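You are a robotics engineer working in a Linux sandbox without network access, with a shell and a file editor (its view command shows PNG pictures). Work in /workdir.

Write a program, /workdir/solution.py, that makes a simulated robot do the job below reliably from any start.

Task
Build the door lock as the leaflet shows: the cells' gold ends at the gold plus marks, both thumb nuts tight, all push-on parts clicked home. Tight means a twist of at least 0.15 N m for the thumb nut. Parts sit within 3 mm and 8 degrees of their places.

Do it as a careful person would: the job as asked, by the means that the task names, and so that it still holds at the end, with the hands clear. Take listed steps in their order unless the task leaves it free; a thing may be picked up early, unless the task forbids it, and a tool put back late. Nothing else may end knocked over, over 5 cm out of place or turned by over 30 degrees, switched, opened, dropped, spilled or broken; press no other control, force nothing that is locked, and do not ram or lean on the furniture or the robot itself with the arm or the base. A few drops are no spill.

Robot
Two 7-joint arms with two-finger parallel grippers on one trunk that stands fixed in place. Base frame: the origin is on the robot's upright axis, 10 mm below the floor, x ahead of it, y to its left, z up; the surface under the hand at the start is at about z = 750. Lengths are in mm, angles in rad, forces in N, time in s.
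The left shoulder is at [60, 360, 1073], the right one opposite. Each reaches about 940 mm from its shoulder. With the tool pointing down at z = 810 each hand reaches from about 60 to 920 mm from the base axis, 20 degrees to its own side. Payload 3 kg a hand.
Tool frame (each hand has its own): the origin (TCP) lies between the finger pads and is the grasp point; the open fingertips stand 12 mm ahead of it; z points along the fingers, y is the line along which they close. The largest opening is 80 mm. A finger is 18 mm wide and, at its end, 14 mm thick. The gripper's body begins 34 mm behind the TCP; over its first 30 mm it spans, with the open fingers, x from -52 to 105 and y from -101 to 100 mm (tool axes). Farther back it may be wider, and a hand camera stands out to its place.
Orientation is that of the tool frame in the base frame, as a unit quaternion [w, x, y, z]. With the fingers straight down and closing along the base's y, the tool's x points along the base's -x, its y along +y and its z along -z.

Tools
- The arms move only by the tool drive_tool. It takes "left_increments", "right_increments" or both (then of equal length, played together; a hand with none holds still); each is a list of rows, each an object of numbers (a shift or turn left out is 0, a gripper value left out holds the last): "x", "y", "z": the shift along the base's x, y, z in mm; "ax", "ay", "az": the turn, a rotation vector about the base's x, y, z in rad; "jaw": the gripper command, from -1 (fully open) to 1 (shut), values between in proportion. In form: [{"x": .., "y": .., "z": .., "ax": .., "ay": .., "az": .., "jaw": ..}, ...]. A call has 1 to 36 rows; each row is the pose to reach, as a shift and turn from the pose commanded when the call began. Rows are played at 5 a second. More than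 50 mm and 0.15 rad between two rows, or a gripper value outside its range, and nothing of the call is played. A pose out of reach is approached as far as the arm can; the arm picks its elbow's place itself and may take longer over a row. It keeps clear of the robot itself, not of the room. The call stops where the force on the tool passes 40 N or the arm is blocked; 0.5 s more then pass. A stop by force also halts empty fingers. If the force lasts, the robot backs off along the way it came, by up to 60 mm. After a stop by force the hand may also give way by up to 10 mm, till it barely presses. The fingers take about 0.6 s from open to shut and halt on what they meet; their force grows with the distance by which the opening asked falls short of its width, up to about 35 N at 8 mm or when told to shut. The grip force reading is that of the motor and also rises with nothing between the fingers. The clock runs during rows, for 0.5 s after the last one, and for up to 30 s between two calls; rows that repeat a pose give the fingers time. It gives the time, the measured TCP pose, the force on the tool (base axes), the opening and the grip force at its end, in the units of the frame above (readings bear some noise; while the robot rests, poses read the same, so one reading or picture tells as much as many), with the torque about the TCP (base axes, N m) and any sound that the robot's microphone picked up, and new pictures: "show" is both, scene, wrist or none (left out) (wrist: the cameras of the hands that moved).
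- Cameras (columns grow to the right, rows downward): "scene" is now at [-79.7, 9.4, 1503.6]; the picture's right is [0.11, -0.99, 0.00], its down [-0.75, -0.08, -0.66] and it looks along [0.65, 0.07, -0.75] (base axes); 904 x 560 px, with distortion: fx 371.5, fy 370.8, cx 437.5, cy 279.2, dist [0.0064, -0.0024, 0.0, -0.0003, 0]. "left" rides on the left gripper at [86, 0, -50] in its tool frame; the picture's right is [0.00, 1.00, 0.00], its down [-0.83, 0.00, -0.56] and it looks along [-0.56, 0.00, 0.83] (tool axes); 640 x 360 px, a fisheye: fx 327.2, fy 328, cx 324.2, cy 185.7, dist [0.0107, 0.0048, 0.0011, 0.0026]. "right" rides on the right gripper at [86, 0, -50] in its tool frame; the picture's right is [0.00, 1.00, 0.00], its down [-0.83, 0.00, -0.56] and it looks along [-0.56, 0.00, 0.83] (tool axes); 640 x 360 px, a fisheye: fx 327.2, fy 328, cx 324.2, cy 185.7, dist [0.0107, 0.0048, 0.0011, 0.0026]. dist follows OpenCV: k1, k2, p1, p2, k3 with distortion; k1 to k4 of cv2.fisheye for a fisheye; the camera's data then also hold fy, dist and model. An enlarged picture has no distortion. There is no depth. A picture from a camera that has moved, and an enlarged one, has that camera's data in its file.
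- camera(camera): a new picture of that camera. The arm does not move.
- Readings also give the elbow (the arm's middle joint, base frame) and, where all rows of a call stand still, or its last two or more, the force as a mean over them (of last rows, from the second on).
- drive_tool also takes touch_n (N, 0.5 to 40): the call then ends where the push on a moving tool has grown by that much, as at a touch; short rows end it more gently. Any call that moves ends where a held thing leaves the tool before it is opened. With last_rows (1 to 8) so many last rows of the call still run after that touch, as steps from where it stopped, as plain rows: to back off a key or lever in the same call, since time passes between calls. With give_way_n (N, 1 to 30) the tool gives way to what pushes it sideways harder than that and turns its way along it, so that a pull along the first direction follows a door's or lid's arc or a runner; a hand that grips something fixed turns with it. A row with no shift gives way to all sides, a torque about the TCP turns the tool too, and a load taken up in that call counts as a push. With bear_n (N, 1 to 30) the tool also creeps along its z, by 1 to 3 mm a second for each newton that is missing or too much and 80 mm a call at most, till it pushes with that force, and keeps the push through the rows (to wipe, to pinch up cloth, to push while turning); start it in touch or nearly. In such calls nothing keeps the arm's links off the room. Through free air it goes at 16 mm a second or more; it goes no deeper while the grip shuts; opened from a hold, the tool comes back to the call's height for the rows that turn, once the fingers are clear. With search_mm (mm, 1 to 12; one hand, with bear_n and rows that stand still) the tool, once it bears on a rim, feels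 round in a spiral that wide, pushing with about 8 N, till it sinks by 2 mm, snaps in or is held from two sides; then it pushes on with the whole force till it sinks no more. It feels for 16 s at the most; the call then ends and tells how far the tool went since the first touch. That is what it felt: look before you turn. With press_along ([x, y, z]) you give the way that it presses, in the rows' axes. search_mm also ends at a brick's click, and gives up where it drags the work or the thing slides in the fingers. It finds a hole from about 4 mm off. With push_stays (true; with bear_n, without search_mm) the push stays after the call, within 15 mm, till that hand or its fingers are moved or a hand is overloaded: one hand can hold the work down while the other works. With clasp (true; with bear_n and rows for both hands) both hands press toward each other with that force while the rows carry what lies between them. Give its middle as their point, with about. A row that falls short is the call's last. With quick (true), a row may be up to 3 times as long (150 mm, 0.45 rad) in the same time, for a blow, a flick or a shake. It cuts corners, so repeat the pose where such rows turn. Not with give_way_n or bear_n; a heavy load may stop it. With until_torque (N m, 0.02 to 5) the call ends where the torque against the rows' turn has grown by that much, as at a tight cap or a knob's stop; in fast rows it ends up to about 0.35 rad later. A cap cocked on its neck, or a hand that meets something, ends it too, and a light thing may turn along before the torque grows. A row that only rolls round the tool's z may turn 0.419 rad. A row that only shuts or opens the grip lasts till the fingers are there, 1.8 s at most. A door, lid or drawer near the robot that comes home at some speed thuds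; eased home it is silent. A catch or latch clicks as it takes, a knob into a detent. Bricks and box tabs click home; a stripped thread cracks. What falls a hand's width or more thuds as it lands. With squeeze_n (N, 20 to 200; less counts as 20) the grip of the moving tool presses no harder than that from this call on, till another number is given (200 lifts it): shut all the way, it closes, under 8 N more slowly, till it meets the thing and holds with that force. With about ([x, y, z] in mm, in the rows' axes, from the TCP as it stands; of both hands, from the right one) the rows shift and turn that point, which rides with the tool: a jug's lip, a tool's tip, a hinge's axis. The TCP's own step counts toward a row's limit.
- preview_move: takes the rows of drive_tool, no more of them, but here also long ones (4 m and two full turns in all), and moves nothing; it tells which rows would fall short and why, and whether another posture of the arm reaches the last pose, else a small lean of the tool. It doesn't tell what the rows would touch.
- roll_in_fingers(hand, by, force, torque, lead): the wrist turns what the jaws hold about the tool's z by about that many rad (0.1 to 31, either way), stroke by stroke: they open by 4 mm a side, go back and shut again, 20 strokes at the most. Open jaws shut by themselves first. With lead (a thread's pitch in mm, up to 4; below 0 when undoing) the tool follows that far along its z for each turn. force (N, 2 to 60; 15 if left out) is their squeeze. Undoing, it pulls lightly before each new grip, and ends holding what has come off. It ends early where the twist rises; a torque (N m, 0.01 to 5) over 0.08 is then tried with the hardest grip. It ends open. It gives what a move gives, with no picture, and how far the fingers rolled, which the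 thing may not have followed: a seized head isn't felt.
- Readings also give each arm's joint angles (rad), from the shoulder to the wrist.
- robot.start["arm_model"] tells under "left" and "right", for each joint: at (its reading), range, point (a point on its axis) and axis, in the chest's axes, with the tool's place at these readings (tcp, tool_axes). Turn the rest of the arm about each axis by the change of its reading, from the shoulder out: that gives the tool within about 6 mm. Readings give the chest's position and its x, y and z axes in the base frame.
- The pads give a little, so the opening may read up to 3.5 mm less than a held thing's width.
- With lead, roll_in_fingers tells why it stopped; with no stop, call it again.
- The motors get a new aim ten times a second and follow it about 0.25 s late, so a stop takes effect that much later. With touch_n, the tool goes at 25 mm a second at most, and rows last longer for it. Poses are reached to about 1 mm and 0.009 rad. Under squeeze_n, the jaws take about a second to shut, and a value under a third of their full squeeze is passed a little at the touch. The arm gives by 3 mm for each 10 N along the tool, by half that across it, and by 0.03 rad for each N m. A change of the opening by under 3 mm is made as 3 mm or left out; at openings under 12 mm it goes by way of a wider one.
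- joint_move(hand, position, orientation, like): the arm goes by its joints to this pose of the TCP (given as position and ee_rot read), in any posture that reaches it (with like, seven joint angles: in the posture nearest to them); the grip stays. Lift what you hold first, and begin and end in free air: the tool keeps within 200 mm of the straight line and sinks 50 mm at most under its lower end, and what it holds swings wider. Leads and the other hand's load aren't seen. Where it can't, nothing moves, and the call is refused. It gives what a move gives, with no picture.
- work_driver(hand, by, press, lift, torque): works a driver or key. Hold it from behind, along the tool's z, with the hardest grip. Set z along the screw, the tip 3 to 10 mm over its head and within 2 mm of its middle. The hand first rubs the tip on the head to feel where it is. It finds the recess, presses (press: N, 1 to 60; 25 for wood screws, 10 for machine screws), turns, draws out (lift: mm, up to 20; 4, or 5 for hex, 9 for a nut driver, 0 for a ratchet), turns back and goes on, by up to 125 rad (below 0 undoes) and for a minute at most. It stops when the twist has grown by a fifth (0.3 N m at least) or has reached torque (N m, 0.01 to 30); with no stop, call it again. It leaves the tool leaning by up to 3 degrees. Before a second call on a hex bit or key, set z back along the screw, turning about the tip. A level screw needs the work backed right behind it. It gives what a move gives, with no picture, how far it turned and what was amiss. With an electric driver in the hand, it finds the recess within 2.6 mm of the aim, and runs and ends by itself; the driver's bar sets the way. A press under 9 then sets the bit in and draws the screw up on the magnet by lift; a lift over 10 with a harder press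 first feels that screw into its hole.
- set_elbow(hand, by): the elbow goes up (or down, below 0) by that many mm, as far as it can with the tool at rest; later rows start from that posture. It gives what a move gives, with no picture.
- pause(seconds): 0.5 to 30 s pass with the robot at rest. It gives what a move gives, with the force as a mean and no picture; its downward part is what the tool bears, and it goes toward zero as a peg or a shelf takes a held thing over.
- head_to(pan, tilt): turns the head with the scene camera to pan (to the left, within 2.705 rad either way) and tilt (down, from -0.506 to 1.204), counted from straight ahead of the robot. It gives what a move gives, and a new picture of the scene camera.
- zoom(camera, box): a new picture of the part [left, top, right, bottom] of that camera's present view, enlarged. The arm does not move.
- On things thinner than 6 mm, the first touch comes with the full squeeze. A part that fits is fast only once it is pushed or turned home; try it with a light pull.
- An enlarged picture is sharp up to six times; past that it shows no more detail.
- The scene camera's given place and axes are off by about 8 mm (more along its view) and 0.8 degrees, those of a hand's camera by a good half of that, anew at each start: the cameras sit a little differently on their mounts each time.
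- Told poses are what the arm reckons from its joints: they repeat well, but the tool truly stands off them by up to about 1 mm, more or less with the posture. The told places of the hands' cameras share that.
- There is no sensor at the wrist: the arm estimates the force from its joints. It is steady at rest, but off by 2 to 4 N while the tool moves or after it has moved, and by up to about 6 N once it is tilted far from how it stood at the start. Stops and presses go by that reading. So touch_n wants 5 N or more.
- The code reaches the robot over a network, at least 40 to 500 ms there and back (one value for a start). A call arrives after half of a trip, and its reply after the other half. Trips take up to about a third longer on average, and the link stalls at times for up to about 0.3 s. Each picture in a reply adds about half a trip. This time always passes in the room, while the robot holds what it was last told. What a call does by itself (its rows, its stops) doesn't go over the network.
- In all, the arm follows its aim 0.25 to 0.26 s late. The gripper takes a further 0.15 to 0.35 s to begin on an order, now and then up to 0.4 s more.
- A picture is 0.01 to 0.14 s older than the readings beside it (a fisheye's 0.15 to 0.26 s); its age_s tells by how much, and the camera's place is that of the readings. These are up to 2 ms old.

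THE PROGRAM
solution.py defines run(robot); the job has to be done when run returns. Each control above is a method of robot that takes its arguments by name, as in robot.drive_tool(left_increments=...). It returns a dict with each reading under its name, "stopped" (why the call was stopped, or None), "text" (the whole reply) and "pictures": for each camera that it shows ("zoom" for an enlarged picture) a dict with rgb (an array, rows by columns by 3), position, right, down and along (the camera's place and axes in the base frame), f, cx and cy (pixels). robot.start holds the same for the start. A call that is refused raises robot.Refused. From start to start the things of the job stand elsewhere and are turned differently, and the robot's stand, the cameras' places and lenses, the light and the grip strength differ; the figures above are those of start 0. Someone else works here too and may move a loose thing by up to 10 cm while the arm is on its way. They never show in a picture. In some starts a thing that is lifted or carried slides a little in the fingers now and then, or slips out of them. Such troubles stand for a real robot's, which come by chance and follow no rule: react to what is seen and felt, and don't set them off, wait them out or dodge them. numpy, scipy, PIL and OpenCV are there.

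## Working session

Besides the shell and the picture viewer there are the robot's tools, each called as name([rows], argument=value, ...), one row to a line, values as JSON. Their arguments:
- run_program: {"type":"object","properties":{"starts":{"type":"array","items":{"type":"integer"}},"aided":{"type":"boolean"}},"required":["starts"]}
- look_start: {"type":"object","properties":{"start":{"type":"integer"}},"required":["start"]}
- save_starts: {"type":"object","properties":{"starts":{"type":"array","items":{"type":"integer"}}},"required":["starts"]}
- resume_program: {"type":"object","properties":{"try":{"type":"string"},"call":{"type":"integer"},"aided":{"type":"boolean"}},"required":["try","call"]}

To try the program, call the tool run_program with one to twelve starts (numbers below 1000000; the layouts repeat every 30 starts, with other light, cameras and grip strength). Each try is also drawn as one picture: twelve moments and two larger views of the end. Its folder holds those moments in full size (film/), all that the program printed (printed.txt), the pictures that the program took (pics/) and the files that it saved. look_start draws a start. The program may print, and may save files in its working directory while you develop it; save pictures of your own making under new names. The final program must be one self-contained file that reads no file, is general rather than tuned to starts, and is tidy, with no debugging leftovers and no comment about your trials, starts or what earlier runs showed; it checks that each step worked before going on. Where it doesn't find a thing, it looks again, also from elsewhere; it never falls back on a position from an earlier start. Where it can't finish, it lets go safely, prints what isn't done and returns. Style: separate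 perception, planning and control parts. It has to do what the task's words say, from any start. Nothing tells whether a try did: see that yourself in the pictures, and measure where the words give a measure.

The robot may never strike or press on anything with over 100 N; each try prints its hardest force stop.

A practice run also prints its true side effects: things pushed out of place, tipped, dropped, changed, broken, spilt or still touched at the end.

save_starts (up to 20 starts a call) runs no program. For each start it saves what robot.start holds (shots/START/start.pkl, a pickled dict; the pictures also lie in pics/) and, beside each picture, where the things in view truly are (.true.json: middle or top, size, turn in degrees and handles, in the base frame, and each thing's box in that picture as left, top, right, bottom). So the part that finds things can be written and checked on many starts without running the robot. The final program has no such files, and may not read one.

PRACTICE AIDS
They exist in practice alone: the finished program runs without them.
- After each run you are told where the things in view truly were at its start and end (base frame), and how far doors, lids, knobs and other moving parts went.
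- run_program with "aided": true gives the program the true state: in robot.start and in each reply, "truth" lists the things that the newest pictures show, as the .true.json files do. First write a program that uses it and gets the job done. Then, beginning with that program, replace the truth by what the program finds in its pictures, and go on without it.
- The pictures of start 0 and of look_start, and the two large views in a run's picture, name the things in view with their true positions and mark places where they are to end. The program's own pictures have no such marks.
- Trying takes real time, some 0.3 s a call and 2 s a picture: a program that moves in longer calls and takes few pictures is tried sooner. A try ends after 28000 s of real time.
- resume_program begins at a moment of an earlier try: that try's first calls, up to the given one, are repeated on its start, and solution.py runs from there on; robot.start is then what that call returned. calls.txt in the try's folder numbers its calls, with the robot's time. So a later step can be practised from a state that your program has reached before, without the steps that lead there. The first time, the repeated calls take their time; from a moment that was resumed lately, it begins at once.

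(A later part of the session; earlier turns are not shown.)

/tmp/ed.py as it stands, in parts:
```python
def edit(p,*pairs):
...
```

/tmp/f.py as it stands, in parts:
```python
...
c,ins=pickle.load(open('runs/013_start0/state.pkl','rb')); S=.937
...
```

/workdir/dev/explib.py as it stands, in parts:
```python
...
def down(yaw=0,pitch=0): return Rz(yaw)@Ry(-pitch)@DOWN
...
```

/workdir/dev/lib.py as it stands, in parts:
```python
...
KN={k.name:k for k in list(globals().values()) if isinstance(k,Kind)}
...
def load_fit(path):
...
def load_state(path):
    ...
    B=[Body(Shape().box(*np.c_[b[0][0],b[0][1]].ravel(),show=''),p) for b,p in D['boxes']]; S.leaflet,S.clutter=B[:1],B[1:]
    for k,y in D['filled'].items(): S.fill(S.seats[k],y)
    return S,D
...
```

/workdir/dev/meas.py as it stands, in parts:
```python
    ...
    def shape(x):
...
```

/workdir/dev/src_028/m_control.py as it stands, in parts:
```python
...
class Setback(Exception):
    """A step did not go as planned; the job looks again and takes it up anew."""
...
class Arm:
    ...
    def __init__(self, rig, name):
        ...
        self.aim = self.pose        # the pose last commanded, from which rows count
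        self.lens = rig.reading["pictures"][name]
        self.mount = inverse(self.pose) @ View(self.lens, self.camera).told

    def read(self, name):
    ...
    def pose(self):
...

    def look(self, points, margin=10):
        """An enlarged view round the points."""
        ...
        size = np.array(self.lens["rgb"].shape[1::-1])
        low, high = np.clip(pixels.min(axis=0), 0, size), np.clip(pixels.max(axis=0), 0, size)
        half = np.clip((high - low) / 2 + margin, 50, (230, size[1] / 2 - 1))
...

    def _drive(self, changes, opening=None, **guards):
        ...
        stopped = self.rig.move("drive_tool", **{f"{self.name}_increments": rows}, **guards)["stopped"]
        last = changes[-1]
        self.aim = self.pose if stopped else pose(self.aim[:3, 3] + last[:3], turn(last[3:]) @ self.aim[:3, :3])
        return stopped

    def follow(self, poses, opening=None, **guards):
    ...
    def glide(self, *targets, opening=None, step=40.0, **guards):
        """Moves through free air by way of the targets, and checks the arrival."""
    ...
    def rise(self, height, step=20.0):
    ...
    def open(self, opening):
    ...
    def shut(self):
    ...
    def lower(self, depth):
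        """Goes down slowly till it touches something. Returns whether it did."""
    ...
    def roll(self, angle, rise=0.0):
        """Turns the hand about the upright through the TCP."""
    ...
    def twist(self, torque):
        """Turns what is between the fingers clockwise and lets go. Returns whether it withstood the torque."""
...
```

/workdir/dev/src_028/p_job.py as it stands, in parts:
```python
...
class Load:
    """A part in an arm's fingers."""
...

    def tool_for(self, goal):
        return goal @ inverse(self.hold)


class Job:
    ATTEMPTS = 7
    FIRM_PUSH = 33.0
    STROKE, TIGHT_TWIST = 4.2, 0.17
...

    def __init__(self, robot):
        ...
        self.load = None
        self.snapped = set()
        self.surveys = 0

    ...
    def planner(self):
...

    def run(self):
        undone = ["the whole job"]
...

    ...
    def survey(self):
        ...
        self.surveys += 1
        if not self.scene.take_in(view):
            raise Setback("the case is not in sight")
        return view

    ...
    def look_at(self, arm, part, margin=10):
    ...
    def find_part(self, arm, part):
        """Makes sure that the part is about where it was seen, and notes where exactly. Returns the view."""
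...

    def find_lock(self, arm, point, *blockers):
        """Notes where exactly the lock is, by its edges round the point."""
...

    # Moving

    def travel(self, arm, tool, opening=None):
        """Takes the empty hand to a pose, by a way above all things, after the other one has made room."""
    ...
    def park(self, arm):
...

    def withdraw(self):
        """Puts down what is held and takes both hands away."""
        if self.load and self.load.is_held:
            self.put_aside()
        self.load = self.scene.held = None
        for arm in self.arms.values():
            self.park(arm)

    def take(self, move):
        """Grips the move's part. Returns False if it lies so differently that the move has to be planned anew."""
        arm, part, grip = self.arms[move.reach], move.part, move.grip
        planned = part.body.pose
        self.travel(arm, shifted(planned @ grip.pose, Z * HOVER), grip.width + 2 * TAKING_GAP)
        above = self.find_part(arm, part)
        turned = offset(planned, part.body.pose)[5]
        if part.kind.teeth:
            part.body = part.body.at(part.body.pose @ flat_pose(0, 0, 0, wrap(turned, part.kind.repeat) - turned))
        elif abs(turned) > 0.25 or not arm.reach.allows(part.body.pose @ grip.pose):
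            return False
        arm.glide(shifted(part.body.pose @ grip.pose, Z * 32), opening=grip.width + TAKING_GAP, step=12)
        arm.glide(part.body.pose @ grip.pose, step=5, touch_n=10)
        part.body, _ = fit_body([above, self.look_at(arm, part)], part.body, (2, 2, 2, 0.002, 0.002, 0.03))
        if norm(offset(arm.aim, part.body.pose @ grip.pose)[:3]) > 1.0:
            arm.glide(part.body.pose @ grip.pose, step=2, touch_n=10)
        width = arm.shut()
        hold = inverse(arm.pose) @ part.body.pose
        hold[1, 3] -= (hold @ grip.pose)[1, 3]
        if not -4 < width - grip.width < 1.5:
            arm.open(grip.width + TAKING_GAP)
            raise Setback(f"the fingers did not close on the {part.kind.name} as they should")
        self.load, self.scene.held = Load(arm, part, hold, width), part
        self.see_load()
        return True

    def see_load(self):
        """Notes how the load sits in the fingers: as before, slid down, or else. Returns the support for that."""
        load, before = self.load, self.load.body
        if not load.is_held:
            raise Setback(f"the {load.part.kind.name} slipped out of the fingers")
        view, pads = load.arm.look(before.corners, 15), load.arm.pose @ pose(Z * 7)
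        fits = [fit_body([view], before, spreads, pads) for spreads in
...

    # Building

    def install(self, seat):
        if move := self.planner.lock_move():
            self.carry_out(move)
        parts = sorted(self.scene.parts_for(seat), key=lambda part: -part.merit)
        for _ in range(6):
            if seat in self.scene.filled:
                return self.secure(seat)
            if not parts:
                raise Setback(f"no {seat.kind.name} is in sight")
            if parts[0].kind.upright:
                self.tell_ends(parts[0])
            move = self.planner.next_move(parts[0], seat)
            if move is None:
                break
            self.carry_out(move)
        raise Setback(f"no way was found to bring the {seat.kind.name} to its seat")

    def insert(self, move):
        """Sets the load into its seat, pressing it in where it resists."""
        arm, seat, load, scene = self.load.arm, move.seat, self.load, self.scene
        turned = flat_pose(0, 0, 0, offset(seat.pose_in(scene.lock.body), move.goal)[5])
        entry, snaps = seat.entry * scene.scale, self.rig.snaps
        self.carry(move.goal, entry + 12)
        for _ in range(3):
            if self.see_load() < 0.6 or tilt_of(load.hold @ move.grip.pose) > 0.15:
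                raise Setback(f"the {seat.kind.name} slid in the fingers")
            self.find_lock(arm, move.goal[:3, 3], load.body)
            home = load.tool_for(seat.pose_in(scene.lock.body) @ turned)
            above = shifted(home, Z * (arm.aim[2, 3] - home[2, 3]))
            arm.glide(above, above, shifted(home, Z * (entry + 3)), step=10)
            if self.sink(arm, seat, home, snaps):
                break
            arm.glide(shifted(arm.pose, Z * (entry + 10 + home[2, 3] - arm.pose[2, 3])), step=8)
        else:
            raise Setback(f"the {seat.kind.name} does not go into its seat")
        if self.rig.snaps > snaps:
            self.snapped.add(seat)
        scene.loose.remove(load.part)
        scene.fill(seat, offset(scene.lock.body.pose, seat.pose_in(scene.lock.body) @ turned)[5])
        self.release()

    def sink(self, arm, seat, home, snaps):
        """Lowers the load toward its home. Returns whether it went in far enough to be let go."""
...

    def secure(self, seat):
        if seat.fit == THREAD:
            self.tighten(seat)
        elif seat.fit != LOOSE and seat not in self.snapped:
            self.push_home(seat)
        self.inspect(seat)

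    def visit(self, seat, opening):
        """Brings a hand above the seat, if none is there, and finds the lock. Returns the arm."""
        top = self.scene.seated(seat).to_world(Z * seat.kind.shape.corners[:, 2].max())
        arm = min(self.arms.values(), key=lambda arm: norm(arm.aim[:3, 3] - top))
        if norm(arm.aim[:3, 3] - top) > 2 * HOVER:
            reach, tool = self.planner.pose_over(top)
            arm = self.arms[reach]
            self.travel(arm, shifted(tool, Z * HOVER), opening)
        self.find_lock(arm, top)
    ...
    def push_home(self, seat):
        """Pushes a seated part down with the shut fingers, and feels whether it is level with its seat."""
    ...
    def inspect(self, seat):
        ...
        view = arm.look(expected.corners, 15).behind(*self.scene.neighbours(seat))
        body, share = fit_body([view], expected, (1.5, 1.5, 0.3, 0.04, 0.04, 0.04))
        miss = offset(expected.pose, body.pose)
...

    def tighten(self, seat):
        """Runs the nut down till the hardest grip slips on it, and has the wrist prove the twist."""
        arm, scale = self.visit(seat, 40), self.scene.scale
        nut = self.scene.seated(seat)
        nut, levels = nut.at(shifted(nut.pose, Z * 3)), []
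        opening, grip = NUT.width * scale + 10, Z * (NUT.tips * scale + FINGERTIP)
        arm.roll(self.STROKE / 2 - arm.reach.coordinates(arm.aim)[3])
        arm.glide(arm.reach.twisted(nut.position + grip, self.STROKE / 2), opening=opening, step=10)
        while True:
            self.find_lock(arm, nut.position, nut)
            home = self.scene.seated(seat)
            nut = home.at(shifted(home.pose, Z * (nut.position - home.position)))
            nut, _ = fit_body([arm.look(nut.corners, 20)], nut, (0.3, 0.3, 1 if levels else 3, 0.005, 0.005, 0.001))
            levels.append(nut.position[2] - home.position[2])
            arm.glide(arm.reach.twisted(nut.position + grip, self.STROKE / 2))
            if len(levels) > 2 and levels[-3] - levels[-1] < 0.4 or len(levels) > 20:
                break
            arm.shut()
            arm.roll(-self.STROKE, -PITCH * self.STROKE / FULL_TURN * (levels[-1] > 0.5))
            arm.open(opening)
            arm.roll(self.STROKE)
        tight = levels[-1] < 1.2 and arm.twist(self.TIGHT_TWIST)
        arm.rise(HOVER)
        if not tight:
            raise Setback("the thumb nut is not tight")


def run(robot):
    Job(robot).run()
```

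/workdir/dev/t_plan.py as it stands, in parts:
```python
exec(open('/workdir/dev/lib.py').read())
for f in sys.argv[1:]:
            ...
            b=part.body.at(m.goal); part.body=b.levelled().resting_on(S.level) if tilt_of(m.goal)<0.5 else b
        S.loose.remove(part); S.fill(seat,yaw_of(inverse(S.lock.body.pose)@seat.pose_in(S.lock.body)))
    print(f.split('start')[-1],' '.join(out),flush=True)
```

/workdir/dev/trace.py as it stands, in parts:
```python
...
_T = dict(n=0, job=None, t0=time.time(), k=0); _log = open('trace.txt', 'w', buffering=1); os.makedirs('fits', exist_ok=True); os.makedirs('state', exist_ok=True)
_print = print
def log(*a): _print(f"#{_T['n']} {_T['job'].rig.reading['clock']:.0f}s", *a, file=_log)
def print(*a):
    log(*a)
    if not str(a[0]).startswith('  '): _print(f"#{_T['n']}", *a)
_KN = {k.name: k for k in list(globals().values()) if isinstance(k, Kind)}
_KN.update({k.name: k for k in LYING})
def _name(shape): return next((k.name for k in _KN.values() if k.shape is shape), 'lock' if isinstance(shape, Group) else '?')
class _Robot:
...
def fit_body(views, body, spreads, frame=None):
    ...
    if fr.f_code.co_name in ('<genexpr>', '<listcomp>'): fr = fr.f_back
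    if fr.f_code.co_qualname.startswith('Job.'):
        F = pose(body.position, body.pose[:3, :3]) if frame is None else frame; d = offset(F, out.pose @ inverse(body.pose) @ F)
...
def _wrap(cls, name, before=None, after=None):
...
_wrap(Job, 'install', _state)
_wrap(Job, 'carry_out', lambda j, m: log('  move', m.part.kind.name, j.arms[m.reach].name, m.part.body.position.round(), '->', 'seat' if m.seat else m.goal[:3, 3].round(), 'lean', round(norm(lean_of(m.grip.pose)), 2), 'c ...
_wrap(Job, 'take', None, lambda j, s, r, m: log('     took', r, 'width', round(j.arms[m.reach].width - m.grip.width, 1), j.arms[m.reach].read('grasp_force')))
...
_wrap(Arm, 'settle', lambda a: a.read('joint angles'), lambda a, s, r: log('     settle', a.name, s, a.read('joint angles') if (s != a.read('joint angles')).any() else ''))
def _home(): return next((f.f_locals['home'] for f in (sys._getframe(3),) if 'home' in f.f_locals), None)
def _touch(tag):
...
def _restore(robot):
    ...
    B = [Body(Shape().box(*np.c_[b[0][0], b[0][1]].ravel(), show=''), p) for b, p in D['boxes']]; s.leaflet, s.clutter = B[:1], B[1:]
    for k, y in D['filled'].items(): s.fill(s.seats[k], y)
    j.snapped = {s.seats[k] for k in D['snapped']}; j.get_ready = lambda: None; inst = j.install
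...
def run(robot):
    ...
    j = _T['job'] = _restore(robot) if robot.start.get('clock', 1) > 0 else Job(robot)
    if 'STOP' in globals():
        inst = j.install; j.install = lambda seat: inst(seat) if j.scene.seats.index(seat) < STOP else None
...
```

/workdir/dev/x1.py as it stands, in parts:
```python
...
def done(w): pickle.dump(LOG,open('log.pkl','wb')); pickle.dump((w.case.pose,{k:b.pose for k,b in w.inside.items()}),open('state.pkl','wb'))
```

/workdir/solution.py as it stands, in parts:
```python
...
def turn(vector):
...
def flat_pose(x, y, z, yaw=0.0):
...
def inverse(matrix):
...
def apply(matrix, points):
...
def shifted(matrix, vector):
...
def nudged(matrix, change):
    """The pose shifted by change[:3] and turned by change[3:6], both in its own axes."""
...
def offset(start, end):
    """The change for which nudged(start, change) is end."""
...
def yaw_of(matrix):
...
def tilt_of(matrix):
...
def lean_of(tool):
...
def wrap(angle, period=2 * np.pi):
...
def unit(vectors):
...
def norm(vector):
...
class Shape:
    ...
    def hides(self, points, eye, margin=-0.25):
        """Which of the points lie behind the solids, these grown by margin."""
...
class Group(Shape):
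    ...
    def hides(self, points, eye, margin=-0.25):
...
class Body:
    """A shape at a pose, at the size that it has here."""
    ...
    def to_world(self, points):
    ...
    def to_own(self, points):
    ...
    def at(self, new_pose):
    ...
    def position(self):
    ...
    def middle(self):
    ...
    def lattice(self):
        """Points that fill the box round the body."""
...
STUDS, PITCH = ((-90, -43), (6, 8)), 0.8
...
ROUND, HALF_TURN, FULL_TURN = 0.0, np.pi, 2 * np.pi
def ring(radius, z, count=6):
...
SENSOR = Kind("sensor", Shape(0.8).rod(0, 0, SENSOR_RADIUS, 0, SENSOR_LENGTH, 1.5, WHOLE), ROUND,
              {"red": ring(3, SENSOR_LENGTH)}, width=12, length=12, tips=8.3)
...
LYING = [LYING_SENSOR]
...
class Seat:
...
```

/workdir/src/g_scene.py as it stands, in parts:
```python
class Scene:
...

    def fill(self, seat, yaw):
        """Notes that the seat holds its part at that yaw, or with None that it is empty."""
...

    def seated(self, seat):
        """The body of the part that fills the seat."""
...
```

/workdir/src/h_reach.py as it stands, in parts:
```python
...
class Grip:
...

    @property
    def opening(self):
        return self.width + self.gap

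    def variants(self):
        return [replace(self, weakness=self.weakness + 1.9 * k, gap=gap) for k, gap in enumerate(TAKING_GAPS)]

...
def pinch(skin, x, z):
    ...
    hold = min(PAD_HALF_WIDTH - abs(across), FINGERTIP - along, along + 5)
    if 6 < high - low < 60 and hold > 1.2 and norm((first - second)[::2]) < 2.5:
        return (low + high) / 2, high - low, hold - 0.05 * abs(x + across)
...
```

```bash
cd /workdir && cat > /tmp/e.py <<'E'
exec(open('/workdir/dev/ed.py').read())
edit('src/h_reach.py','6 < high - low < 60','6 < high - low < 76','return self.width + self.gap','return min(self.width + self.gap, 80)')
edit('src/m_control.py',('    def look(self, points, margin=10):','        low, high = np.clip(pixels'),'''    def _pixels(self, points, camera):
        local = apply(inverse(camera), points)
        angle = np.arctan2(np.linalg.norm(local[:, :2], axis=1), local[:, 2])
        return (self.lens["cx"], self.lens["cy"]) + self.lens["f"] * angle[:, None] * unit(local[:, :2])

    def sees(self, points, tool, blockers):
        """Which of the points the camera would show with the tool at that pose."""
        camera = nudged(tool @ self.mount, self.camera.mount_error)
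        pixels = self._pixels(points, camera)
        hidden = np.any([blocker.hides(points, camera[:3, 3], -0.25) for blocker in blockers], axis=0)
        return np.all((pixels > 0) & (pixels < self.lens["rgb"].shape[1::-1]), axis=1) & ~hidden

    def look(self, points, margin=10):
        """An enlarged view round the points."""
        pixels = self._pixels(points, nudged(self.pose @ self.mount, self.camera.mount_error))
        size = np.array(self.lens["rgb"].shape[1::-1])
''',
'''    @property
    def fingers(self):''','''    @property
    def grips(self):
        return self.is_shut and self.width > 2.5

    @property
    def fingers(self):''',
'''        self.lens = rig''','''        self.is_shut = False
        self.lens = rig''',
'''        last = changes[-1]
''','''        self.is_shut, last = self.is_shut if opening is None else opening == 0, changes[-1]
''')
edit('src/p_job.py',('    @property\n    def is_held','    def tool_for'),'',
'ATTEMPTS = 7','ATTEMPTS = 9',
'        self.snapped = set()\n','        self.snapped, self.doubted = set(), set()\n',
'''        if not self.scene.take_in(view):
''','''        self.scene.take_in(view)
        if not self.scene.lock:
''',
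('    def find_lock(','    # Moving'),'''    def landmarks(self, point):
        """The edge points of the lock by which a point of it is found."""
        lock = self.scene.lock.body
        edges = lock.to_world(lock.shape.edges[:, :3])
        return edges[np.linalg.norm((edges - point)[:, :2], axis=1) < 85]

    def find_lock(self, arm, point, *blockers):
        """Notes where exactly the lock is, by its edges round the point."""
        if not self.scene.follow_lock(arm.look(self.landmarks(point)).behind(*blockers), point):
            raise Setback("the case is not where it was")

    def tell_ends(self, part):
        """Looks at the lying sensor from the side to tell its foot from its top."""
        axis = part.body.pose[:3, 2]
        headings = np.arctan2(axis[1], axis[0]) + np.array([-1.2, -1.6, -1.9, 1.2, 1.6, 1.9])
        (strain, tool), reach = min(((self.planner.viewpoint(reach, part.body.middle, 70, headings), reach)
                                     for reach in self.arms), key=lambda option: option[0][0])
        if strain < np.inf:
            self.travel(self.arms[reach], tool, 60)
            view = self.find_part(self.arms[reach], part)
            part.body = foot_first(view, part.body)

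    def seek(self):
        """Looks for the stray part with a hand's camera, from several sides and in one place after another."""
        scene, size = self.scene, Hunt.RADIUS + self.scene.stray.body.radius
        for place in scene.hideouts():
            (reach, tools), views = self.planner.views_round(place, 40 + size), []
            for tool in tools:
                self.travel(self.arms[reach], tool, 80)
                views.append(self.arms[reach].look(place + np.vstack([ring(size, -15, 12), ring(size, 25, 12)]), 0))
            if len(views) > 1:
                if len(self.landmarks(place)) > 600:
                    scene.follow_lock(views[-1], place)
                known = [part.body for part in [scene.lock] + scene.loose if part not in scene.doubles()]
                if part := Hunt(views, scene.stray, known, scene.level).near(place):
                    return scene.found(part)
        raise Setback(f"no {scene.stray.kind.name} is in sight")

''',
('    def withdraw(self):','    # Building'),'''    def withdraw(self):
        """Puts down what is held and takes both hands away."""
        load, scene = self.load, self.scene
        if load and load.part is not scene.lock:
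            scene.stray = load.part
        if load and load.arm.grips:
            self.put_aside()
        elif load:
            load.part.body = load.body.at(shifted(load.body.pose, 20 * unit(load.part.body.middle - load.body.middle)))
        self.load = scene.held = None
        for arm in self.arms.values():
            if arm.grips:
                arm.open(arm.width + LEAVING_GAP)
            self.park(arm)

    def take(self, move):
        """Grips the move's part. Returns False if it lies so differently that the move has to be planned anew."""
        arm, part, grip = self.arms[move.reach], move.part, move.grip
        planned = part.body.pose
        self.travel(arm, shifted(planned @ grip.pose, Z * HOVER), grip.opening + 14)
        above = self.find_part(arm, part)
        turned = offset(planned, part.body.pose)[3:]
        if part.kind.teeth and part.body.is_upright:
            part.body = part.body.turned(turn(Z * (wrap(turned[2], part.kind.repeat) - turned[2])))
        elif norm(turned) > 0.25 or not arm.reach.allows(part.body.pose @ grip.pose):
            return False
        tool = part.body.pose @ grip.pose
        arm.glide(shifted(tool, 32 * unit(Z - tool[2, 1] * tool[:3, 1])), opening=grip.opening, step=12)
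        arm.glide(tool, step=5, touch_n=10)
        part.body, _ = fit_body([above, self.look_at(arm, part)], part.body, (2, 2, 2, 0.002, 0.002, 0.03))
        if norm(offset(arm.aim, part.body.pose @ grip.pose)[:3]) > 1.0:
            arm.glide(part.body.pose @ grip.pose, step=2, touch_n=10)
        width = arm.shut()
        hold = inverse(arm.pose) @ part.body.pose
        hold[1, 3] -= (hold @ grip.pose)[1, 3]
        if not -4 < width - grip.width < 1.5:
            arm.open(grip.opening)
            raise Setback(f"the fingers did not close on the {part.kind.name} as they should")
        self.load, self.scene.held = Load(arm, part, hold, width), part
        self.see_load()
        return True

    def see_load(self):
        """Notes how the load sits in the fingers: as before, slid down, or else. Returns the support for that."""
        load, before = self.load, self.load.body
        if not load.arm.grips:
            raise Setback(f"the {load.part.kind.name} slipped out of the fingers")
        view, pads = load.arm.look(before.corners, 15), load.arm.pose @ pose(Z * 7)
        fits = [fit_body([view], before, spreads, pads) for spreads in
                ((0.6, 0.4, 0.2, 0.01, 0.015, 0.02), (0.6, 0.4, 3, 0.01, 0.03, 0.02), (3, 0.4, 3, 0.02, 0.12, 0.05))]
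        body, share = fits[np.argmax([share - 0.04 * k for k, (_, share) in enumerate(fits)])]
        load.hold = inverse(load.arm.pose) @ body.pose
        return share

    def carry(self, tool):
        """Carries the load, low over the table, to that pose of the tool or as far above it as need be."""
        arm, body = self.load.arm, self.load.part.body.at(self.load.hold)
        track = self.planner.route(arm.reach, arm.aim, tool, 10 + 0.2 * body.radius, 16, [body.lattice()])
        arm.glide(track[0], *track, step=21)

    def release(self):
        arm, self.load, self.scene.held = self.load.arm, None, None
        arm.open(arm.width + LEAVING_GAP + 1)
        arm.rise(HOVER)

    def set_down(self, tool):
        """Sets the load on the table, with the tool about at that pose."""
        arm, part = self.load.arm, self.load.part
        self.carry(shifted(tool, Z * 20))
        arm.lower(arm.aim[2, 3] - tool[2, 3] + 3)
        self.see_load()
        body = self.load.body
        part.body = (body.levelled() if tilt_of(body.pose) < 0.4 else body).resting_on(self.scene.level)
        self.release()

    def put_aside(self):
        load = self.load
        tool = self.planner.aside(load.arm.reach, load.part, load.body, Grip(inverse(load.hold), load.width, gap=14))
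        if tool is None:
            raise Setback(f"there is no place for the {load.part.kind.name}")
        self.set_down(tool)

    def drag(self, move):
        """Draws the part over the table under the shut fingertips."""
        arm, part = self.arms[move.reach], move.part
        way = move.goal[:3, 3] - part.body.position
        tool = part.body.pose @ move.grip.pose
        self.travel(arm, shifted(tool, Z * HOVER + way / 2), 40)
        before = part.body.middle
        self.find_part(arm, part)
        arm.shut()
        tool = shifted(tool, part.body.middle - before)
        arm.glide(shifted(tool, Z * 15), shifted(tool, Z * 4), step=12)
        arm.lower(12)
        arm.follow([shifted(arm.aim, way * share - Z * self.DRAGGING_PUSH / arm.STIFFNESS) for share in np.linspace(0, 1, 16)])
        arm.rise(HOVER)
        part.body = part.body.at(shifted(part.body.pose, way))

    def carry_out(self, move):
        if not move.grip.width:
            self.drag(move)
        elif self.take(move):
            self.insert(move) if move.seat else self.set_down(move.goal @ move.grip.pose)

''',
('    def install(','    def sink('),'''    def install(self, seat):
        scene = self.scene
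        if seat not in scene.filled and not scene.parts_for(seat):
            scene.stray = Part(seat.kind, Body(seat.kind.shape, seat.pose_in(scene.lock.body), scene.scale))
        if not scene.stray and (move := self.planner.lock_move()):
            self.carry_out(move)
        for count in range(8):
            if scene.stray and not (count and scene.stray.body.is_upright):
                self.seek()
                scene.adopt(seat)
            if seat in scene.filled:
                return self.secure(seat)
            parts = scene.parts_for(seat)
            if seat.kind is SENSOR and abs(parts[0].body.pose[2, 2]) < 0.3:
                self.tell_ends(parts[0])
            move = cheapest((self.planner.next_move(part, seat) for part in parts), among=1)
            if move is None:
                break
            self.carry_out(move)
        raise Setback(f"no way was found to bring the {seat.kind.name} to its seat")

    def sighting_pose(self, tool, point):
        """A pose near this one from which the load does not hide the lock round the point."""
        def in_sight(trial):
            return np.sum(self.load.arm.sees(self.landmarks(point), trial, [self.load.body.at(trial @ self.load.hold)]))

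        trials = [tool @ pose(Y * shift) for shift in (0, 30, -30, 60, -60, 90, -90)]
        return max([tool, *filter(self.load.arm.reach.allows, trials)], key=lambda trial: min(in_sight(trial), 900))

    def insert(self, move):
        """Sets the load into its seat, pressing it in where it resists."""
        arm, seat, load, scene = self.load.arm, move.seat, self.load, self.scene
        turned = flat_pose(0, 0, 0, offset(seat.pose_in(scene.lock.body), move.goal)[5])
        entry, snaps = seat.entry * scene.scale, self.rig.snaps
        for _ in range(3):
            self.carry(self.sighting_pose(shifted(load.tool_for(move.goal), Z * (entry + 12)), move.goal[:3, 3]))
            if self.see_load() < 0.6 or tilt_of(load.hold @ move.grip.pose) > 0.15 or abs(arm.width - load.width) > 1.5:
                raise Setback(f"the {seat.kind.name} slid in the fingers")
            self.find_lock(arm, move.goal[:3, 3], load.body)
            home = load.tool_for(seat.pose_in(scene.lock.body) @ turned)
            above = shifted(home, Z * (arm.aim[2, 3] - home[2, 3]))
            arm.glide(above, above, shifted(home, Z * (entry + 3)), step=10)
            if self.sink(arm, seat, home, snaps):
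                break
            arm.rise(entry + 5, step=8)
        else:
            raise Setback(f"the {seat.kind.name} does not go into its seat")
        if self.rig.snaps > snaps:
            self.snapped.add(seat)
        scene.fill(seat, load.part, offset(scene.lock.body.pose, seat.pose_in(scene.lock.body) @ turned)[5])
        self.release()

''',
('    def secure(','    def visit('),'''    def secure(self, seat):
        """Fastens and checks a seated part. One that fails twice is to be taken out and fitted anew."""
        try:
            if seat.fit == THREAD:
                self.tighten(seat)
            elif seat.fit != LOOSE and seat not in self.snapped:
                self.push_home(seat)
            self.inspect(seat)
        except Setback:
            if seat in self.doubted and seat not in self.snapped:
                self.scene.empty(seat)
            self.doubted ^= {seat}
            raise

''',
('        body, share = fit_body([view], expected','    def tighten'),'''        body, share = fit_body([view], expected, (0.5, 0.5, 0.3, 0.01, 0.01, 0.02))
        if share < 0.55 or colour_match(view, seat.kind, body) < 0.4 or norm(body.position - expected.position) > 2.5:
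            raise Setback(f"the {seat.kind.name} does not show in its seat")

''',
('    def tighten(','def run('),'''    def tighten(self, seat):
        """Runs the nut down, stroke by stroke, till it is seen to sink no more; then has the wrist prove the twist."""
        arm, scale = self.visit(seat, 40), self.scene.scale
        home, levels = self.scene.seated(seat), []
        nut = home.at(shifted(home.pose, Z * 3))
        opening, grip = NUT.width * scale + 12, Z * (NUT.tips * scale + FINGERTIP)
        arm.roll(-self.STROKE / 2 - arm.reach.coordinates(arm.aim)[3])
        arm.glide(arm.reach.twisted(nut.position + grip, -self.STROKE / 2), opening=opening, step=10)
        while True:
            before = arm.look(nut.corners, 25)
            arm.roll(self.STROKE)
            nut, share = fit_body([before, arm.look(nut.corners, 25)], nut, (1.5, 1.5, 1 if levels else 3, 0.005, 0.005, 0.001))
            if share < 0.55:
                raise Setback("the thumb nut does not show on its stud")
            levels.append(nut.position[2] - home.position[2])
            arm.glide(arm.reach.twisted(nut.position + grip, self.STROKE / 2))
            if len(levels) > 2 and levels[-3] - levels[-1] < 0.3 or len(levels) > 20:
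                break
            arm.shut()
            arm.roll(-self.STROKE, -PITCH * self.STROKE / FULL_TURN * (levels[-1] > 0.8))
            arm.open(opening)
        tight = levels[-1] < 1.8 and arm.twist(self.TIGHT_TWIST)
        arm.rise(HOVER)
        if not tight:
            raise Setback("the thumb nut is not tight")


''','FIRM_PUSH = 33.0','FIRM_PUSH, DRAGGING_PUSH = 33.0, 9.0')
edit('src/g_scene.py',('    def fill(','    def seated('),'''    def _remodel(self):
        self.lock.kind = self.lock_kind()
        self.lock.body = replace(self.lock.body, shape=self.lock.kind.shape)

    def fill(self, seat, part, yaw):
        self.filled[seat], self.stray = yaw, None
        self.loose.remove(part)
        self._remodel()

    def empty(self, seat):
        """Counts the seat's part as a stray one. If it should have clicked, it may be upside down."""
        body = self.seated(seat)
        self.stray = Part(seat.kind, body.flipped() if seat.fit == SNAP else body)
        del self.filled[seat]
        self._remodel()

    def adopt(self, seat):
        """Counts the stray part as seated if it lies in the seat."""
        miss = offset(seat.pose_in(self.lock.body), self.stray.body.pose)
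        askew = wrap(miss[5], seat.kind.symmetry) if seat.kind.symmetry else 0.0
        high = miss[2] > (2 if seat.fit == LOOSE else seat.entry)
        if self.stray.body.is_upright and norm(miss[:2]) < 2 and abs(askew) < 0.06 and not high:
            self.fill(seat, self.stray, offset(self.lock.body.pose, self.stray.body.pose)[5] - askew)

    def follow_lock(self, view, point):
        """Notes where exactly the lock is, by a view of it round the point. Returns whether it showed."""
        frame, lock = pose(point), self.lock.body
        lock = lock.at(flat_pose(*lock.position[:2], self.level, yaw_of(lock.pose)))
        guesses = [lock.at(nudged(frame, np.r_[0, 0, 0, Z * yaw]) @ inverse(frame) @ lock.pose) for yaw in np.arange(-5, 6) * 0.02]
        fits = [fit_body([view], guess, (1.5, 1.5, 0.7, 0.003, 0.003, 0.015), frame)
                for guess in (lock, search_level(view, guesses, 10)[0][1])]
        body, share = fits[1] if fits[1][1] > fits[0][1] + 0.01 else fits[0]
        if share > 0.5:
            lock = body.at(flat_pose(*body.position, yaw_of(body.pose)))
            self.lock.body = lock.at(shifted(lock.pose, point - lock.to_world(body.to_own(point))))
        return share > 0.5

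''')
edit('dev/lib.py',"for k,y in D['filled'].items(): S.fill(S.seats[k],y)","S.filled={S.seats[k]:y for k,y in D['filled'].items()}; S._remodel()")
edit('dev/t_plan.py',"S.loose.remove(part); S.fill(seat,","S.fill(seat,part,")
edit('dev/trace.py',"_KN.update({k.name: k for k in LYING})\n","",
"    for k, y in D['filled'].items(): s.fill(s.seats[k], y)","    s.filled = {s.seats[k]: y for k, y in D['filled'].items()}; s._remodel()",
"    if fr.f_code.co_qualname.startswith('Job.'):","    if fr.f_code.co_qualname.startswith(('Job.', 'Scene.')):",
"def _home():","""def _pack(v): return (dict(v.picture, rgb=cv2.imencode('.jpg', v.rgb, [1, 95])[1]), v.camera.mount_error, v.camera.white.copy(), [(_name(b.shape), b.pose, b.scale, b.shape.boxes[2][0][1] * 2 if _name(b.shape) == '?' else 0) for b in v.blockers])
def _hunted(h, t, r, point):
    j = _T['job']; log('  hunt', h.kind.name, point[:2].round(), f'{time.process_time() - t:.0f}s', r and f'at {(r.body.middle - Z * h.level).round()} tilt {tilt_of(r.body.pose):.2f} sup {r.support:.2f} col {r.colour:.2f}')
    pickle.dump(dict(views=[_pack(v) for v in h.views], name=h.kind.name, start=h.last.pose, end=(r.body if r else h.last).pose, found=bool(r), scale=h.last.scale, point=point, level=h.level, known=[(_name(b.shape), b.pose) for b in h.known],
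        filled={j.scene.seats.index(s): y for s, y in j.scene.filled.items()}), open(f"fits/{_T['n']:04d}_hunt.pkl", 'wb'))
_wrap(Hunt, 'near', lambda *a: time.process_time(), _hunted)
_wrap(Job, 'sighting_pose', None, lambda j, s, r, tool, p: norm(offset(tool, r)) > 1 and log('     sighting', offset(tool, r)[1].round()))
def _home():""",
"'weak', round(m.grip.weakness, 1))","'weak', round(m.grip.weakness, 1), 'w', round(m.grip.width), 'tilt', round(tilt_of(m.part.body.pose), 2), round(tilt_of(m.goal), 2))",
"round(norm(lean_of(m.grip.pose)), 2)","round(norm(lean_of(m.part.body.pose @ m.grip.pose)), 2)",
"""_print(f"#{_T['n']}", *a)""","""_print(f"#{_T['n']}", str(a[0]).replace('Setback in fitting the', '')[:60]) if not str(a[0]).startswith('Setback') else None""",
"    if 'STOP' in globals():","    if 'HOOK' in globals(): HOOK(j)\n    if 'STOP' in globals():")
E
python /tmp/e.py; cat > dev/drops.py <<'E'


def HOOK(j):
    """dev only: lets some parts go on their way, to practise the recovery"""
    start = int(os.getcwd().split('start')[-1].split('_')[0]); rng = np.random.default_rng(start); done = set(); ins = j.insert
    def insert(move):
        k = j.scene.seats.index(move.seat); arm = j.load.arm
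        if k % 6 != start % 6 or k in done: return ins(move)
        done.add(k); lock = j.scene.lock.body; big = move.part.body.radius > 50
        p = lock.to_world((rng.uniform(-115, 115), rng.uniform(-65, 65), 0)); tool = j.load.tool_for(move.goal)
        tool = shifted(tool, (p - j.load.body.at(tool @ j.load.hold).middle) * (1, 1, 0) + Z * 10); lean = nudged(tool, np.r_[0, 0, 0, 0, rng.choice([0, 0.9]) * (not big), 0])
        j.carry(lean if arm.reach.allows(lean, 10) else tool); log('   LET GO', move.part.kind.name, j.load.body.middle.round()); arm.open(arm.width + 8); arm.shut()
        raise Setback('dev drop')
    j.insert = insert
E
dev/mk.sh trace drops && python -c "
exec(open('/workdir/solution.py').read().replace(\"open('trace.txt'\",\"open('/tmp/trace.txt'\").replace('os.makedirs','(lambda *a,**k:0)'))"; python -m pyflakes solution.py 2>&1 | head
```

```text
python3.13: No module named pyflakes
```

```bash
cd /workdir && cat > /tmp/h.py <<'E'
exec(open('/workdir/dev/lib.py').read())
fs=['/workdir/runs/028_start6/fits/0335_take.pkl']+sorted(glob.glob('/workdir/runs/028_start2/fits/*_take.pkl'))
seen=set()
for f in fs:
    D=pickle.load(open(f,'rb'))
    if D['name'] not in KN or (D['name'],f[-24:-19]) in seen or any(b[0]=='lying sensor' for v in D['views'] for b in v[3]): continue
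    seen.add((D['name'],f[-24:-19]))
    if len(seen)%2!=int(sys.argv[1]): continue
    V,a,b,D=load_fit(f); k=KN[D['name']]; t=time.time()
    p=Hunt(V,Part(k,b),[],b.position[2]+(3.5 if 'start6' in f else 0)).near(b.middle+(8,-6,0))
    print(k.name,f'{time.time()-t:.0f}s',p and f'{norm(p.body.middle-b.middle):.1f} tilt {tilt_of(p.body.pose):.2f} {p.support:.2f} {p.colour:.2f}',end=' | ',flush=True)
E
export OMP_NUM_THREADS=1; python /tmp/h.py 0 > /tmp/p1 2>&1 & python /tmp/h.py 1; wait; cat /tmp/p1
```

```text
thumb nut 5s 2.7 tilt 3.11 0.92 0.75 | yellow gear 5s 0.0 tilt 0.01 0.89 0.99 | black gear 5s None | motor 17s 21.5 tilt 1.43 0.59 0.99 | thumb nut 3s 0.0 tilt 0.00 0.96 0.91 | knob 6s 0.6 tilt 0.01 0.94 1.00 | buzzer 3s 0.0 tilt 0.01 0.95 0.99 | battery cover 11s 14.9 tilt 2.59 0.56 0.97 | circuit board 24s None | white gear 10s 0.0 tilt 0.00 0.89 0.55 | sensor 2s 0.2 tilt 0.03 0.95 0.96 | gear cover 23s None | button 2s 0.2 tilt 0.02 0.96 1.00 | relay 9s 0.4 tilt 0.02 0.95 0.81 | cell 3s None | 
```

run_program(starts=[13,14,15,16,17,18])

```text
start 13: the program ran to its end; ended at 696 s after 291 calls; force stops 0; side effects: none; picture: runs/030_start13/film.png
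truly, at the start (base frame, mm): door lock case middle [466.0, 85.0, 755.0], turned 60.0 degrees; steel deadbolt middle [416.0, 266.0, 745.0], turned -19.0 degrees; black spindle gear middle [808.0, 28.0, 753.0], turned -114.0 degrees; white drive gear middle [678.0, 138.0, 745.0], turned -60.0 degrees; yellow worm gear middle [781.0, 95.0, 745.0], turned -73.0 degrees; green circuit board middle [682.0, 536.0, 742.0], turned 29.0 degrees; gear cover middle [718.0, 250.0, 748.0], turned -167.0 degrees; penlight cell middle [683.0, -151.0, 747.0], turned -77.0 degrees; penlight cell middle [691.0, -184.0, 747.0], turned -77.0 degrees; penlight cell middle [699.0, -216.0, 747.0], turned -77.0 degrees; penlight cell middle [707.0, -249.0, 747.0], turned -77.0 degrees; small motor middle [667.0, -9.0, 743.0], turned 141.0 degrees; red heat sensor middle [603.0, 181.0, 741.0], turned 0.0 degrees; thumb nut middle [586.0, -115.0, 741.0], turned 130.0 degrees; thumb nut middle [634.0, -79.0, 741.0], turned -96.0 degrees; bronze knob middle [617.0, -340.0, 744.0], turned 66.0 degrees
truly, at the end (base frame, mm): door lock case middle [466.0, 85.0, 755.0], turned 60.0 degrees; steel deadbolt middle [400.0, 37.0, 750.0], turned 61.0 degrees; black spindle gear middle [808.0, 28.0, 753.0], turned -114.0 degrees; white drive gear middle [678.0, 138.0, 745.0], turned -60.0 degrees; yellow worm gear middle [482.0, 73.0, 749.0], turned -63.0 degrees; green circuit board middle [432.0, 93.0, 750.0], turned 60.0 degrees; gear cover middle [718.0, 250.0, 748.0], turned -167.0 degrees; penlight cell middle [683.0, -151.0, 747.0], turned -77.0 degrees; penlight cell middle [691.0, -184.0, 747.0], turned -77.0 degrees; penlight cell middle [699.0, -216.0, 747.0], turned -77.0 degrees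; penlight cell middle [707.0, -249.0, 747.0], turned -77.0 degrees; small motor middle [667.0, -9.0, 743.0], turned 141.0 degrees; red heat sensor middle [603.0, 181.0, 741.0], turned 0.0 degrees; thumb nut middle [586.0, -115.0, 741.0], turned 130.0 degrees; thumb nut middle [634.0, -79.0, 741.0], turned -96.0 degrees; bronze knob middle [617.0, -340.0, 744.0], turned 66.0 degrees
#291 Not done: white gear, black gear, sensor, motor, gear cover,

start 14: the program ran to its end; ended at 1221 s after 584 calls; force stops 0; side effects: none; picture: runs/030_start14/film.png
truly, at the start (base frame, mm): door lock case middle [716.0, -5.0, 762.0], turned -80.0 degrees; steel deadbolt middle [537.0, 143.0, 752.0], turned 176.0 degrees; black spindle gear middle [688.0, 280.0, 761.0], turned 113.0 degrees; white drive gear middle [871.0, 54.0, 752.0], turned 121.0 degrees; yellow worm gear middle [683.0, 177.0, 752.0], turned 72.0 degrees; green circuit board middle [894.0, 169.0, 749.0], turned -101.0 degrees; gear cover middle [940.0, 346.0, 755.0], turned 161.0 degrees; penlight cell middle [596.0, -164.0, 753.0], turned -94.0 degrees; penlight cell middle [594.0, -196.0, 753.0], turned -94.0 degrees; penlight cell middle [592.0, -227.0, 753.0], turned -94.0 degrees; penlight cell middle [590.0, -258.0, 753.0], turned -94.0 degrees; small motor middle [825.0, 434.0, 750.0], turned -101.0 degrees; red heat sensor middle [721.0, 174.0, 749.0], turned 163.0 degrees; thumb nut middle [541.0, -99.0, 749.0], turned 148.0 degrees; thumb nut middle [506.0, -260.0, 749.0], turned -14.0 degrees; bronze knob middle [771.0, -232.0, 751.0], turned 54.0 degrees
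truly, at the end (base frame, mm): door lock case middle [641.0, -1.0, 762.0], turned -80.0 degrees; steel deadbolt middle [662.0, 82.0, 757.0], turned -80.0 degrees; black spindle gear middle [630.0, 54.0, 766.0], turned 106.0 degrees; white drive gear middle [635.0, 20.0, 757.0], turned -14.0 degrees; yellow worm gear middle [621.0, -2.0, 757.0], turned 44.0 degrees; green circuit board middle [674.0, 17.0, 758.0], turned -80.0 degrees; gear cover middle [940.0, 346.0, 755.0], turned 161.0 degrees; penlight cell middle [596.0, -164.0, 753.0], turned -94.0 degrees; penlight cell middle [594.0, -196.0, 753.0], turned -94.0 degrees; penlight cell middle [592.0, -227.0, 753.0], turned -94.0 degrees; penlight cell middle [590.0, -258.0, 753.0], turned -94.0 degrees; small motor middle [825.0, 434.0, 750.0], turned -101.0 degrees; red heat sensor middle [590.0, 53.0, 756.0], turned -9.0 degrees; thumb nut middle [541.0, -99.0, 749.0], turned 148.0 degrees; thumb nut middle [506.0, -260.0, 749.0], turned -14.0 degrees; bronze knob middle [771.0, -232.0, 751.0], turned 54.0 degrees
#584 Not done: sensor, motor, gear cover, thumb nut, thumb nut, b

start 15: the program ran to its end; ended at 2590 s after 861 calls; force stops 0; side effects: none; picture: runs/030_start15/film.png
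truly, at the start (base frame, mm): door lock case middle [671.0, 113.0, 756.0], turned -71.0 degrees; steel deadbolt middle [840.0, 137.0, 745.0], turned 66.0 degrees; black spindle gear middle [451.0, 178.0, 754.0], turned 41.0 degrees; white drive gear middle [653.0, 345.0, 745.0], turned 68.0 degrees; yellow worm gear middle [709.0, 490.0, 745.0], turned 21.0 degrees; green circuit board middle [613.0, 485.0, 742.0], turned 50.0 degrees; gear cover middle [782.0, 369.0, 748.0], turned 7.0 degrees; penlight cell middle [718.0, -46.0, 747.0], turned -95.0 degrees; penlight cell middle [715.0, -77.0, 747.0], turned -95.0 degrees; penlight cell middle [712.0, -109.0, 747.0], turned -95.0 degrees; penlight cell middle [709.0, -140.0, 747.0], turned -95.0 degrees; small motor middle [551.0, 376.0, 743.0], turned 119.0 degrees; red heat sensor middle [673.0, 541.0, 742.0], turned -47.0 degrees; thumb nut middle [618.0, -34.0, 742.0], turned 10.0 degrees; thumb nut middle [559.0, -42.0, 742.0], turned 46.0 degrees; bronze knob middle [528.0, -113.0, 744.0], turned 29.0 degrees
truly, at the end (base frame, mm): door lock case middle [560.0, 80.0, 756.0], turned 18.0 degrees; steel deadbolt middle [473.0, 90.0, 750.0], turned 18.0 degrees; black spindle gear middle [451.0, 178.0, 754.0], turned 41.0 degrees; white drive gear middle [587.0, 130.0, 756.0], turned 29.0 degrees; yellow worm gear middle [563.0, 60.0, 750.0], turned -38.0 degrees; green circuit board middle [538.0, 111.0, 751.0], turned 17.0 degrees; gear cover middle [782.0, 369.0, 748.0], turned 7.0 degrees; penlight cell middle [718.0, -46.0, 747.0], turned -95.0 degrees; penlight cell middle [715.0, -77.0, 747.0], turned -95.0 degrees; penlight cell middle [712.0, -109.0, 747.0], turned -95.0 degrees; penlight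 cell middle [709.0, -140.0, 747.0], turned -95.0 degrees; small motor middle [551.0, 376.0, 743.0], turned 119.0 degrees; red heat sensor middle [673.0, 541.0, 742.0], turned -47.0 degrees; thumb nut middle [618.0, -34.0, 742.0], turned 10.0 degrees; thumb nut middle [559.0, -42.0, 742.0], turned 46.0 degrees; bronze knob middle [528.0, -113.0, 744.0], turned 29.0 degrees
#861 Not done: white gear, black gear, sensor, motor, gear cover,

start 16: the program ran to its end; ended at 3204 s after 1377 calls; force stops 0; side effects: dl cell3 on the floor; picture: runs/030_start16/film.png
truly, at the start (base frame, mm): door lock case middle [672.0, 28.0, 756.0], turned -92.0 degrees; steel deadbolt middle [551.0, 28.0, 745.0], turned 39.0 degrees; black spindle gear middle [812.0, 143.0, 754.0], turned 153.0 degrees; white drive gear middle [844.0, 311.0, 745.0], turned 9.0 degrees; yellow worm gear middle [512.0, 246.0, 745.0], turned -40.0 degrees; green circuit board middle [803.0, 243.0, 742.0], turned -9.0 degrees; gear cover middle [623.0, 278.0, 748.0], turned -84.0 degrees; penlight cell middle [666.0, -150.0, 747.0], turned -95.0 degrees; penlight cell middle [663.0, -183.0, 747.0], turned -95.0 degrees; penlight cell middle [660.0, -216.0, 747.0], turned -95.0 degrees; penlight cell middle [657.0, -249.0, 747.0], turned -95.0 degrees; small motor middle [733.0, 441.0, 743.0], turned -131.0 degrees; red heat sensor middle [613.0, 185.0, 742.0], turned -29.0 degrees; thumb nut middle [567.0, -250.0, 742.0], turned -47.0 degrees; thumb nut middle [474.0, -203.0, 742.0], turned -41.0 degrees; bronze knob middle [555.0, -458.0, 744.0], turned -19.0 degrees
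truly, at the end (base frame, mm): door lock case middle [401.0, 21.0, 756.0], turned -91.0 degrees; steel deadbolt middle [438.0, 99.0, 750.0], turned -91.0 degrees; black spindle gear middle [400.0, 79.0, 759.0], turned 37.0 degrees; white drive gear middle [400.0, 42.0, 750.0], turned -73.0 degrees; yellow worm gear middle [381.0, 24.0, 750.0], turned -82.0 degrees; green circuit board middle [437.0, 32.0, 751.0], turned -92.0 degrees; gear cover middle [402.0, 63.0, 763.0], turned -91.0 degrees; penlight cell middle [379.0, -14.0, 748.0], turned -91.0 degrees; penlight cell middle [378.0, -32.0, 748.0], turned 89.0 degrees; penlight cell middle [660.0, -216.0, 747.0], turned -95.0 degrees; penlight cell middle [805.0, 1014.0, 3.0], turned 109.0 degrees; small motor middle [361.0, 42.0, 749.0], turned -91.0 degrees; red heat sensor middle [361.0, 86.0, 749.0], turned -17.0 degrees; thumb nut middle [360.0, 112.0, 772.0], turned 173.0 degrees; thumb nut middle [409.0, 15.0, 772.0], turned 165.0 degrees; bronze knob middle [400.0, 79.0, 775.0], turned 74.0 degrees
#1377 Not done: cell, cell, battery cover

start 17: the program ran to its end; ended at 1966 s after 717 calls; force stops 4, the hardest at 48 N; side effects: none; picture: runs/030_start17/film.png
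truly, at the start (base frame, mm): door lock case middle [594.0, -42.0, 757.0], turned -173.0 degrees; steel deadbolt middle [808.0, -12.0, 747.0], turned 129.0 degrees; black spindle gear middle [837.0, 102.0, 756.0], turned -165.0 degrees; white drive gear middle [635.0, 65.0, 747.0], turned 41.0 degrees; yellow worm gear middle [807.0, 347.0, 747.0], turned 2.0 degrees; green circuit board middle [659.0, 274.0, 744.0], turned -38.0 degrees; gear cover middle [841.0, 240.0, 750.0], turned -65.0 degrees; penlight cell middle [765.0, -206.0, 749.0], turned -80.0 degrees; penlight cell middle [771.0, -238.0, 749.0], turned -80.0 degrees; penlight cell middle [776.0, -270.0, 749.0], turned -80.0 degrees; penlight cell middle [782.0, -302.0, 749.0], turned -80.0 degrees; small motor middle [455.0, 205.0, 746.0], turned 169.0 degrees; red heat sensor middle [729.0, 190.0, 744.0], turned -47.0 degrees; thumb nut middle [696.0, -290.0, 744.0], turned 155.0 degrees; thumb nut middle [626.0, -313.0, 744.0], turned 81.0 degrees; bronze knob middle [666.0, -199.0, 746.0], turned -55.0 degrees
truly, at the end (base frame, mm): door lock case middle [594.0, -41.0, 757.0], turned -173.0 degrees; steel deadbolt middle [675.0, -67.0, 752.0], turned -173.0 degrees; black spindle gear middle [649.0, -33.0, 761.0], turned -144.0 degrees; white drive gear middle [614.0, -37.0, 752.0], turned 154.0 degrees; yellow worm gear middle [595.0, -22.0, 752.0], turned -72.0 degrees; green circuit board middle [610.0, -75.0, 753.0], turned -173.0 degrees; gear cover middle [841.0, 240.0, 750.0], turned -65.0 degrees; penlight cell middle [765.0, -206.0, 749.0], turned -80.0 degrees; penlight cell middle [771.0, -238.0, 749.0], turned -80.0 degrees; penlight cell middle [776.0, -270.0, 749.0], turned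 -80.0 degrees; penlight cell middle [782.0, -302.0, 749.0], turned -80.0 degrees; small motor middle [455.0, 205.0, 746.0], turned 169.0 degrees; red heat sensor middle [523.0, -20.0, 749.0], turned -173.0 degrees; thumb nut middle [696.0, -290.0, 744.0], turned 155.0 degrees; thumb nut middle [626.0, -313.0, 744.0], turned 81.0 degrees; bronze knob middle [666.0, -199.0, 746.0], turned -55.0 degrees
#717 Not done: sensor, motor, gear cover, thumb nut, thumb nut, b

start 18: the program ran to its end; ended at 3312 s after 838 calls; force stops 0; side effects: none; picture: runs/030_start18/film.png
truly, at the start (base frame, mm): door lock case middle [658.0, 34.0, 762.0], turned 95.0 degrees; steel deadbolt middle [586.0, -110.0, 752.0], turned 27.0 degrees; black spindle gear middle [677.0, 339.0, 760.0], turned 54.0 degrees; white drive gear middle [673.0, 271.0, 752.0], turned -126.0 degrees; yellow worm gear middle [695.0, 183.0, 752.0], turned 42.0 degrees; green circuit board middle [631.0, 188.0, 749.0], turned -6.0 degrees; gear cover middle [846.0, 116.0, 755.0], turned 20.0 degrees; penlight cell middle [710.0, -133.0, 753.0], turned -82.0 degrees; penlight cell middle [714.0, -166.0, 753.0], turned -82.0 degrees; penlight cell middle [718.0, -199.0, 753.0], turned -82.0 degrees; penlight cell middle [723.0, -232.0, 753.0], turned -82.0 degrees; small motor middle [548.0, 187.0, 750.0], turned 104.0 degrees; red heat sensor middle [561.0, 292.0, 748.0], turned -64.0 degrees; thumb nut middle [509.0, -159.0, 748.0], turned -34.0 degrees; thumb nut middle [529.0, -229.0, 748.0], turned -42.0 degrees; bronze knob middle [555.0, -410.0, 751.0], turned -79.0 degrees
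truly, at the end (base frame, mm): door lock case middle [658.0, 34.0, 762.0], turned 95.0 degrees; steel deadbolt middle [629.0, -44.0, 757.0], turned 95.0 degrees; black spindle gear middle [664.0, -20.0, 765.0], turned 21.0 degrees; white drive gear middle [662.0, 14.0, 756.0], turned -151.0 degrees; yellow worm gear middle [678.0, 32.0, 756.0], turned 60.0 degrees; green circuit board middle [625.0, 20.0, 757.0], turned 95.0 degrees; gear cover middle [846.0, 116.0, 755.0], turned 20.0 degrees; penlight cell middle [710.0, -133.0, 753.0], turned -82.0 degrees; penlight cell middle [714.0, -166.0, 753.0], turned -82.0 degrees; penlight cell middle [718.0, -199.0, 753.0], turned -82.0 degrees; penlight cell middle [723.0, -232.0, 753.0], turned -82.0 degrees; small motor middle [697.0, 18.0, 755.0], turned 94.0 degrees; red heat sensor middle [702.0, -23.0, 756.0], turned -56.0 degrees; thumb nut middle [509.0, -159.0, 748.0], turned -34.0 degrees; thumb nut middle [529.0, -229.0, 748.0], turned -42.0 degrees; bronze knob middle [555.0, -410.0, 751.0], turned -79.0 degrees
#838 Not done: motor, gear cover, thumb nut, thumb nut, button, k
```

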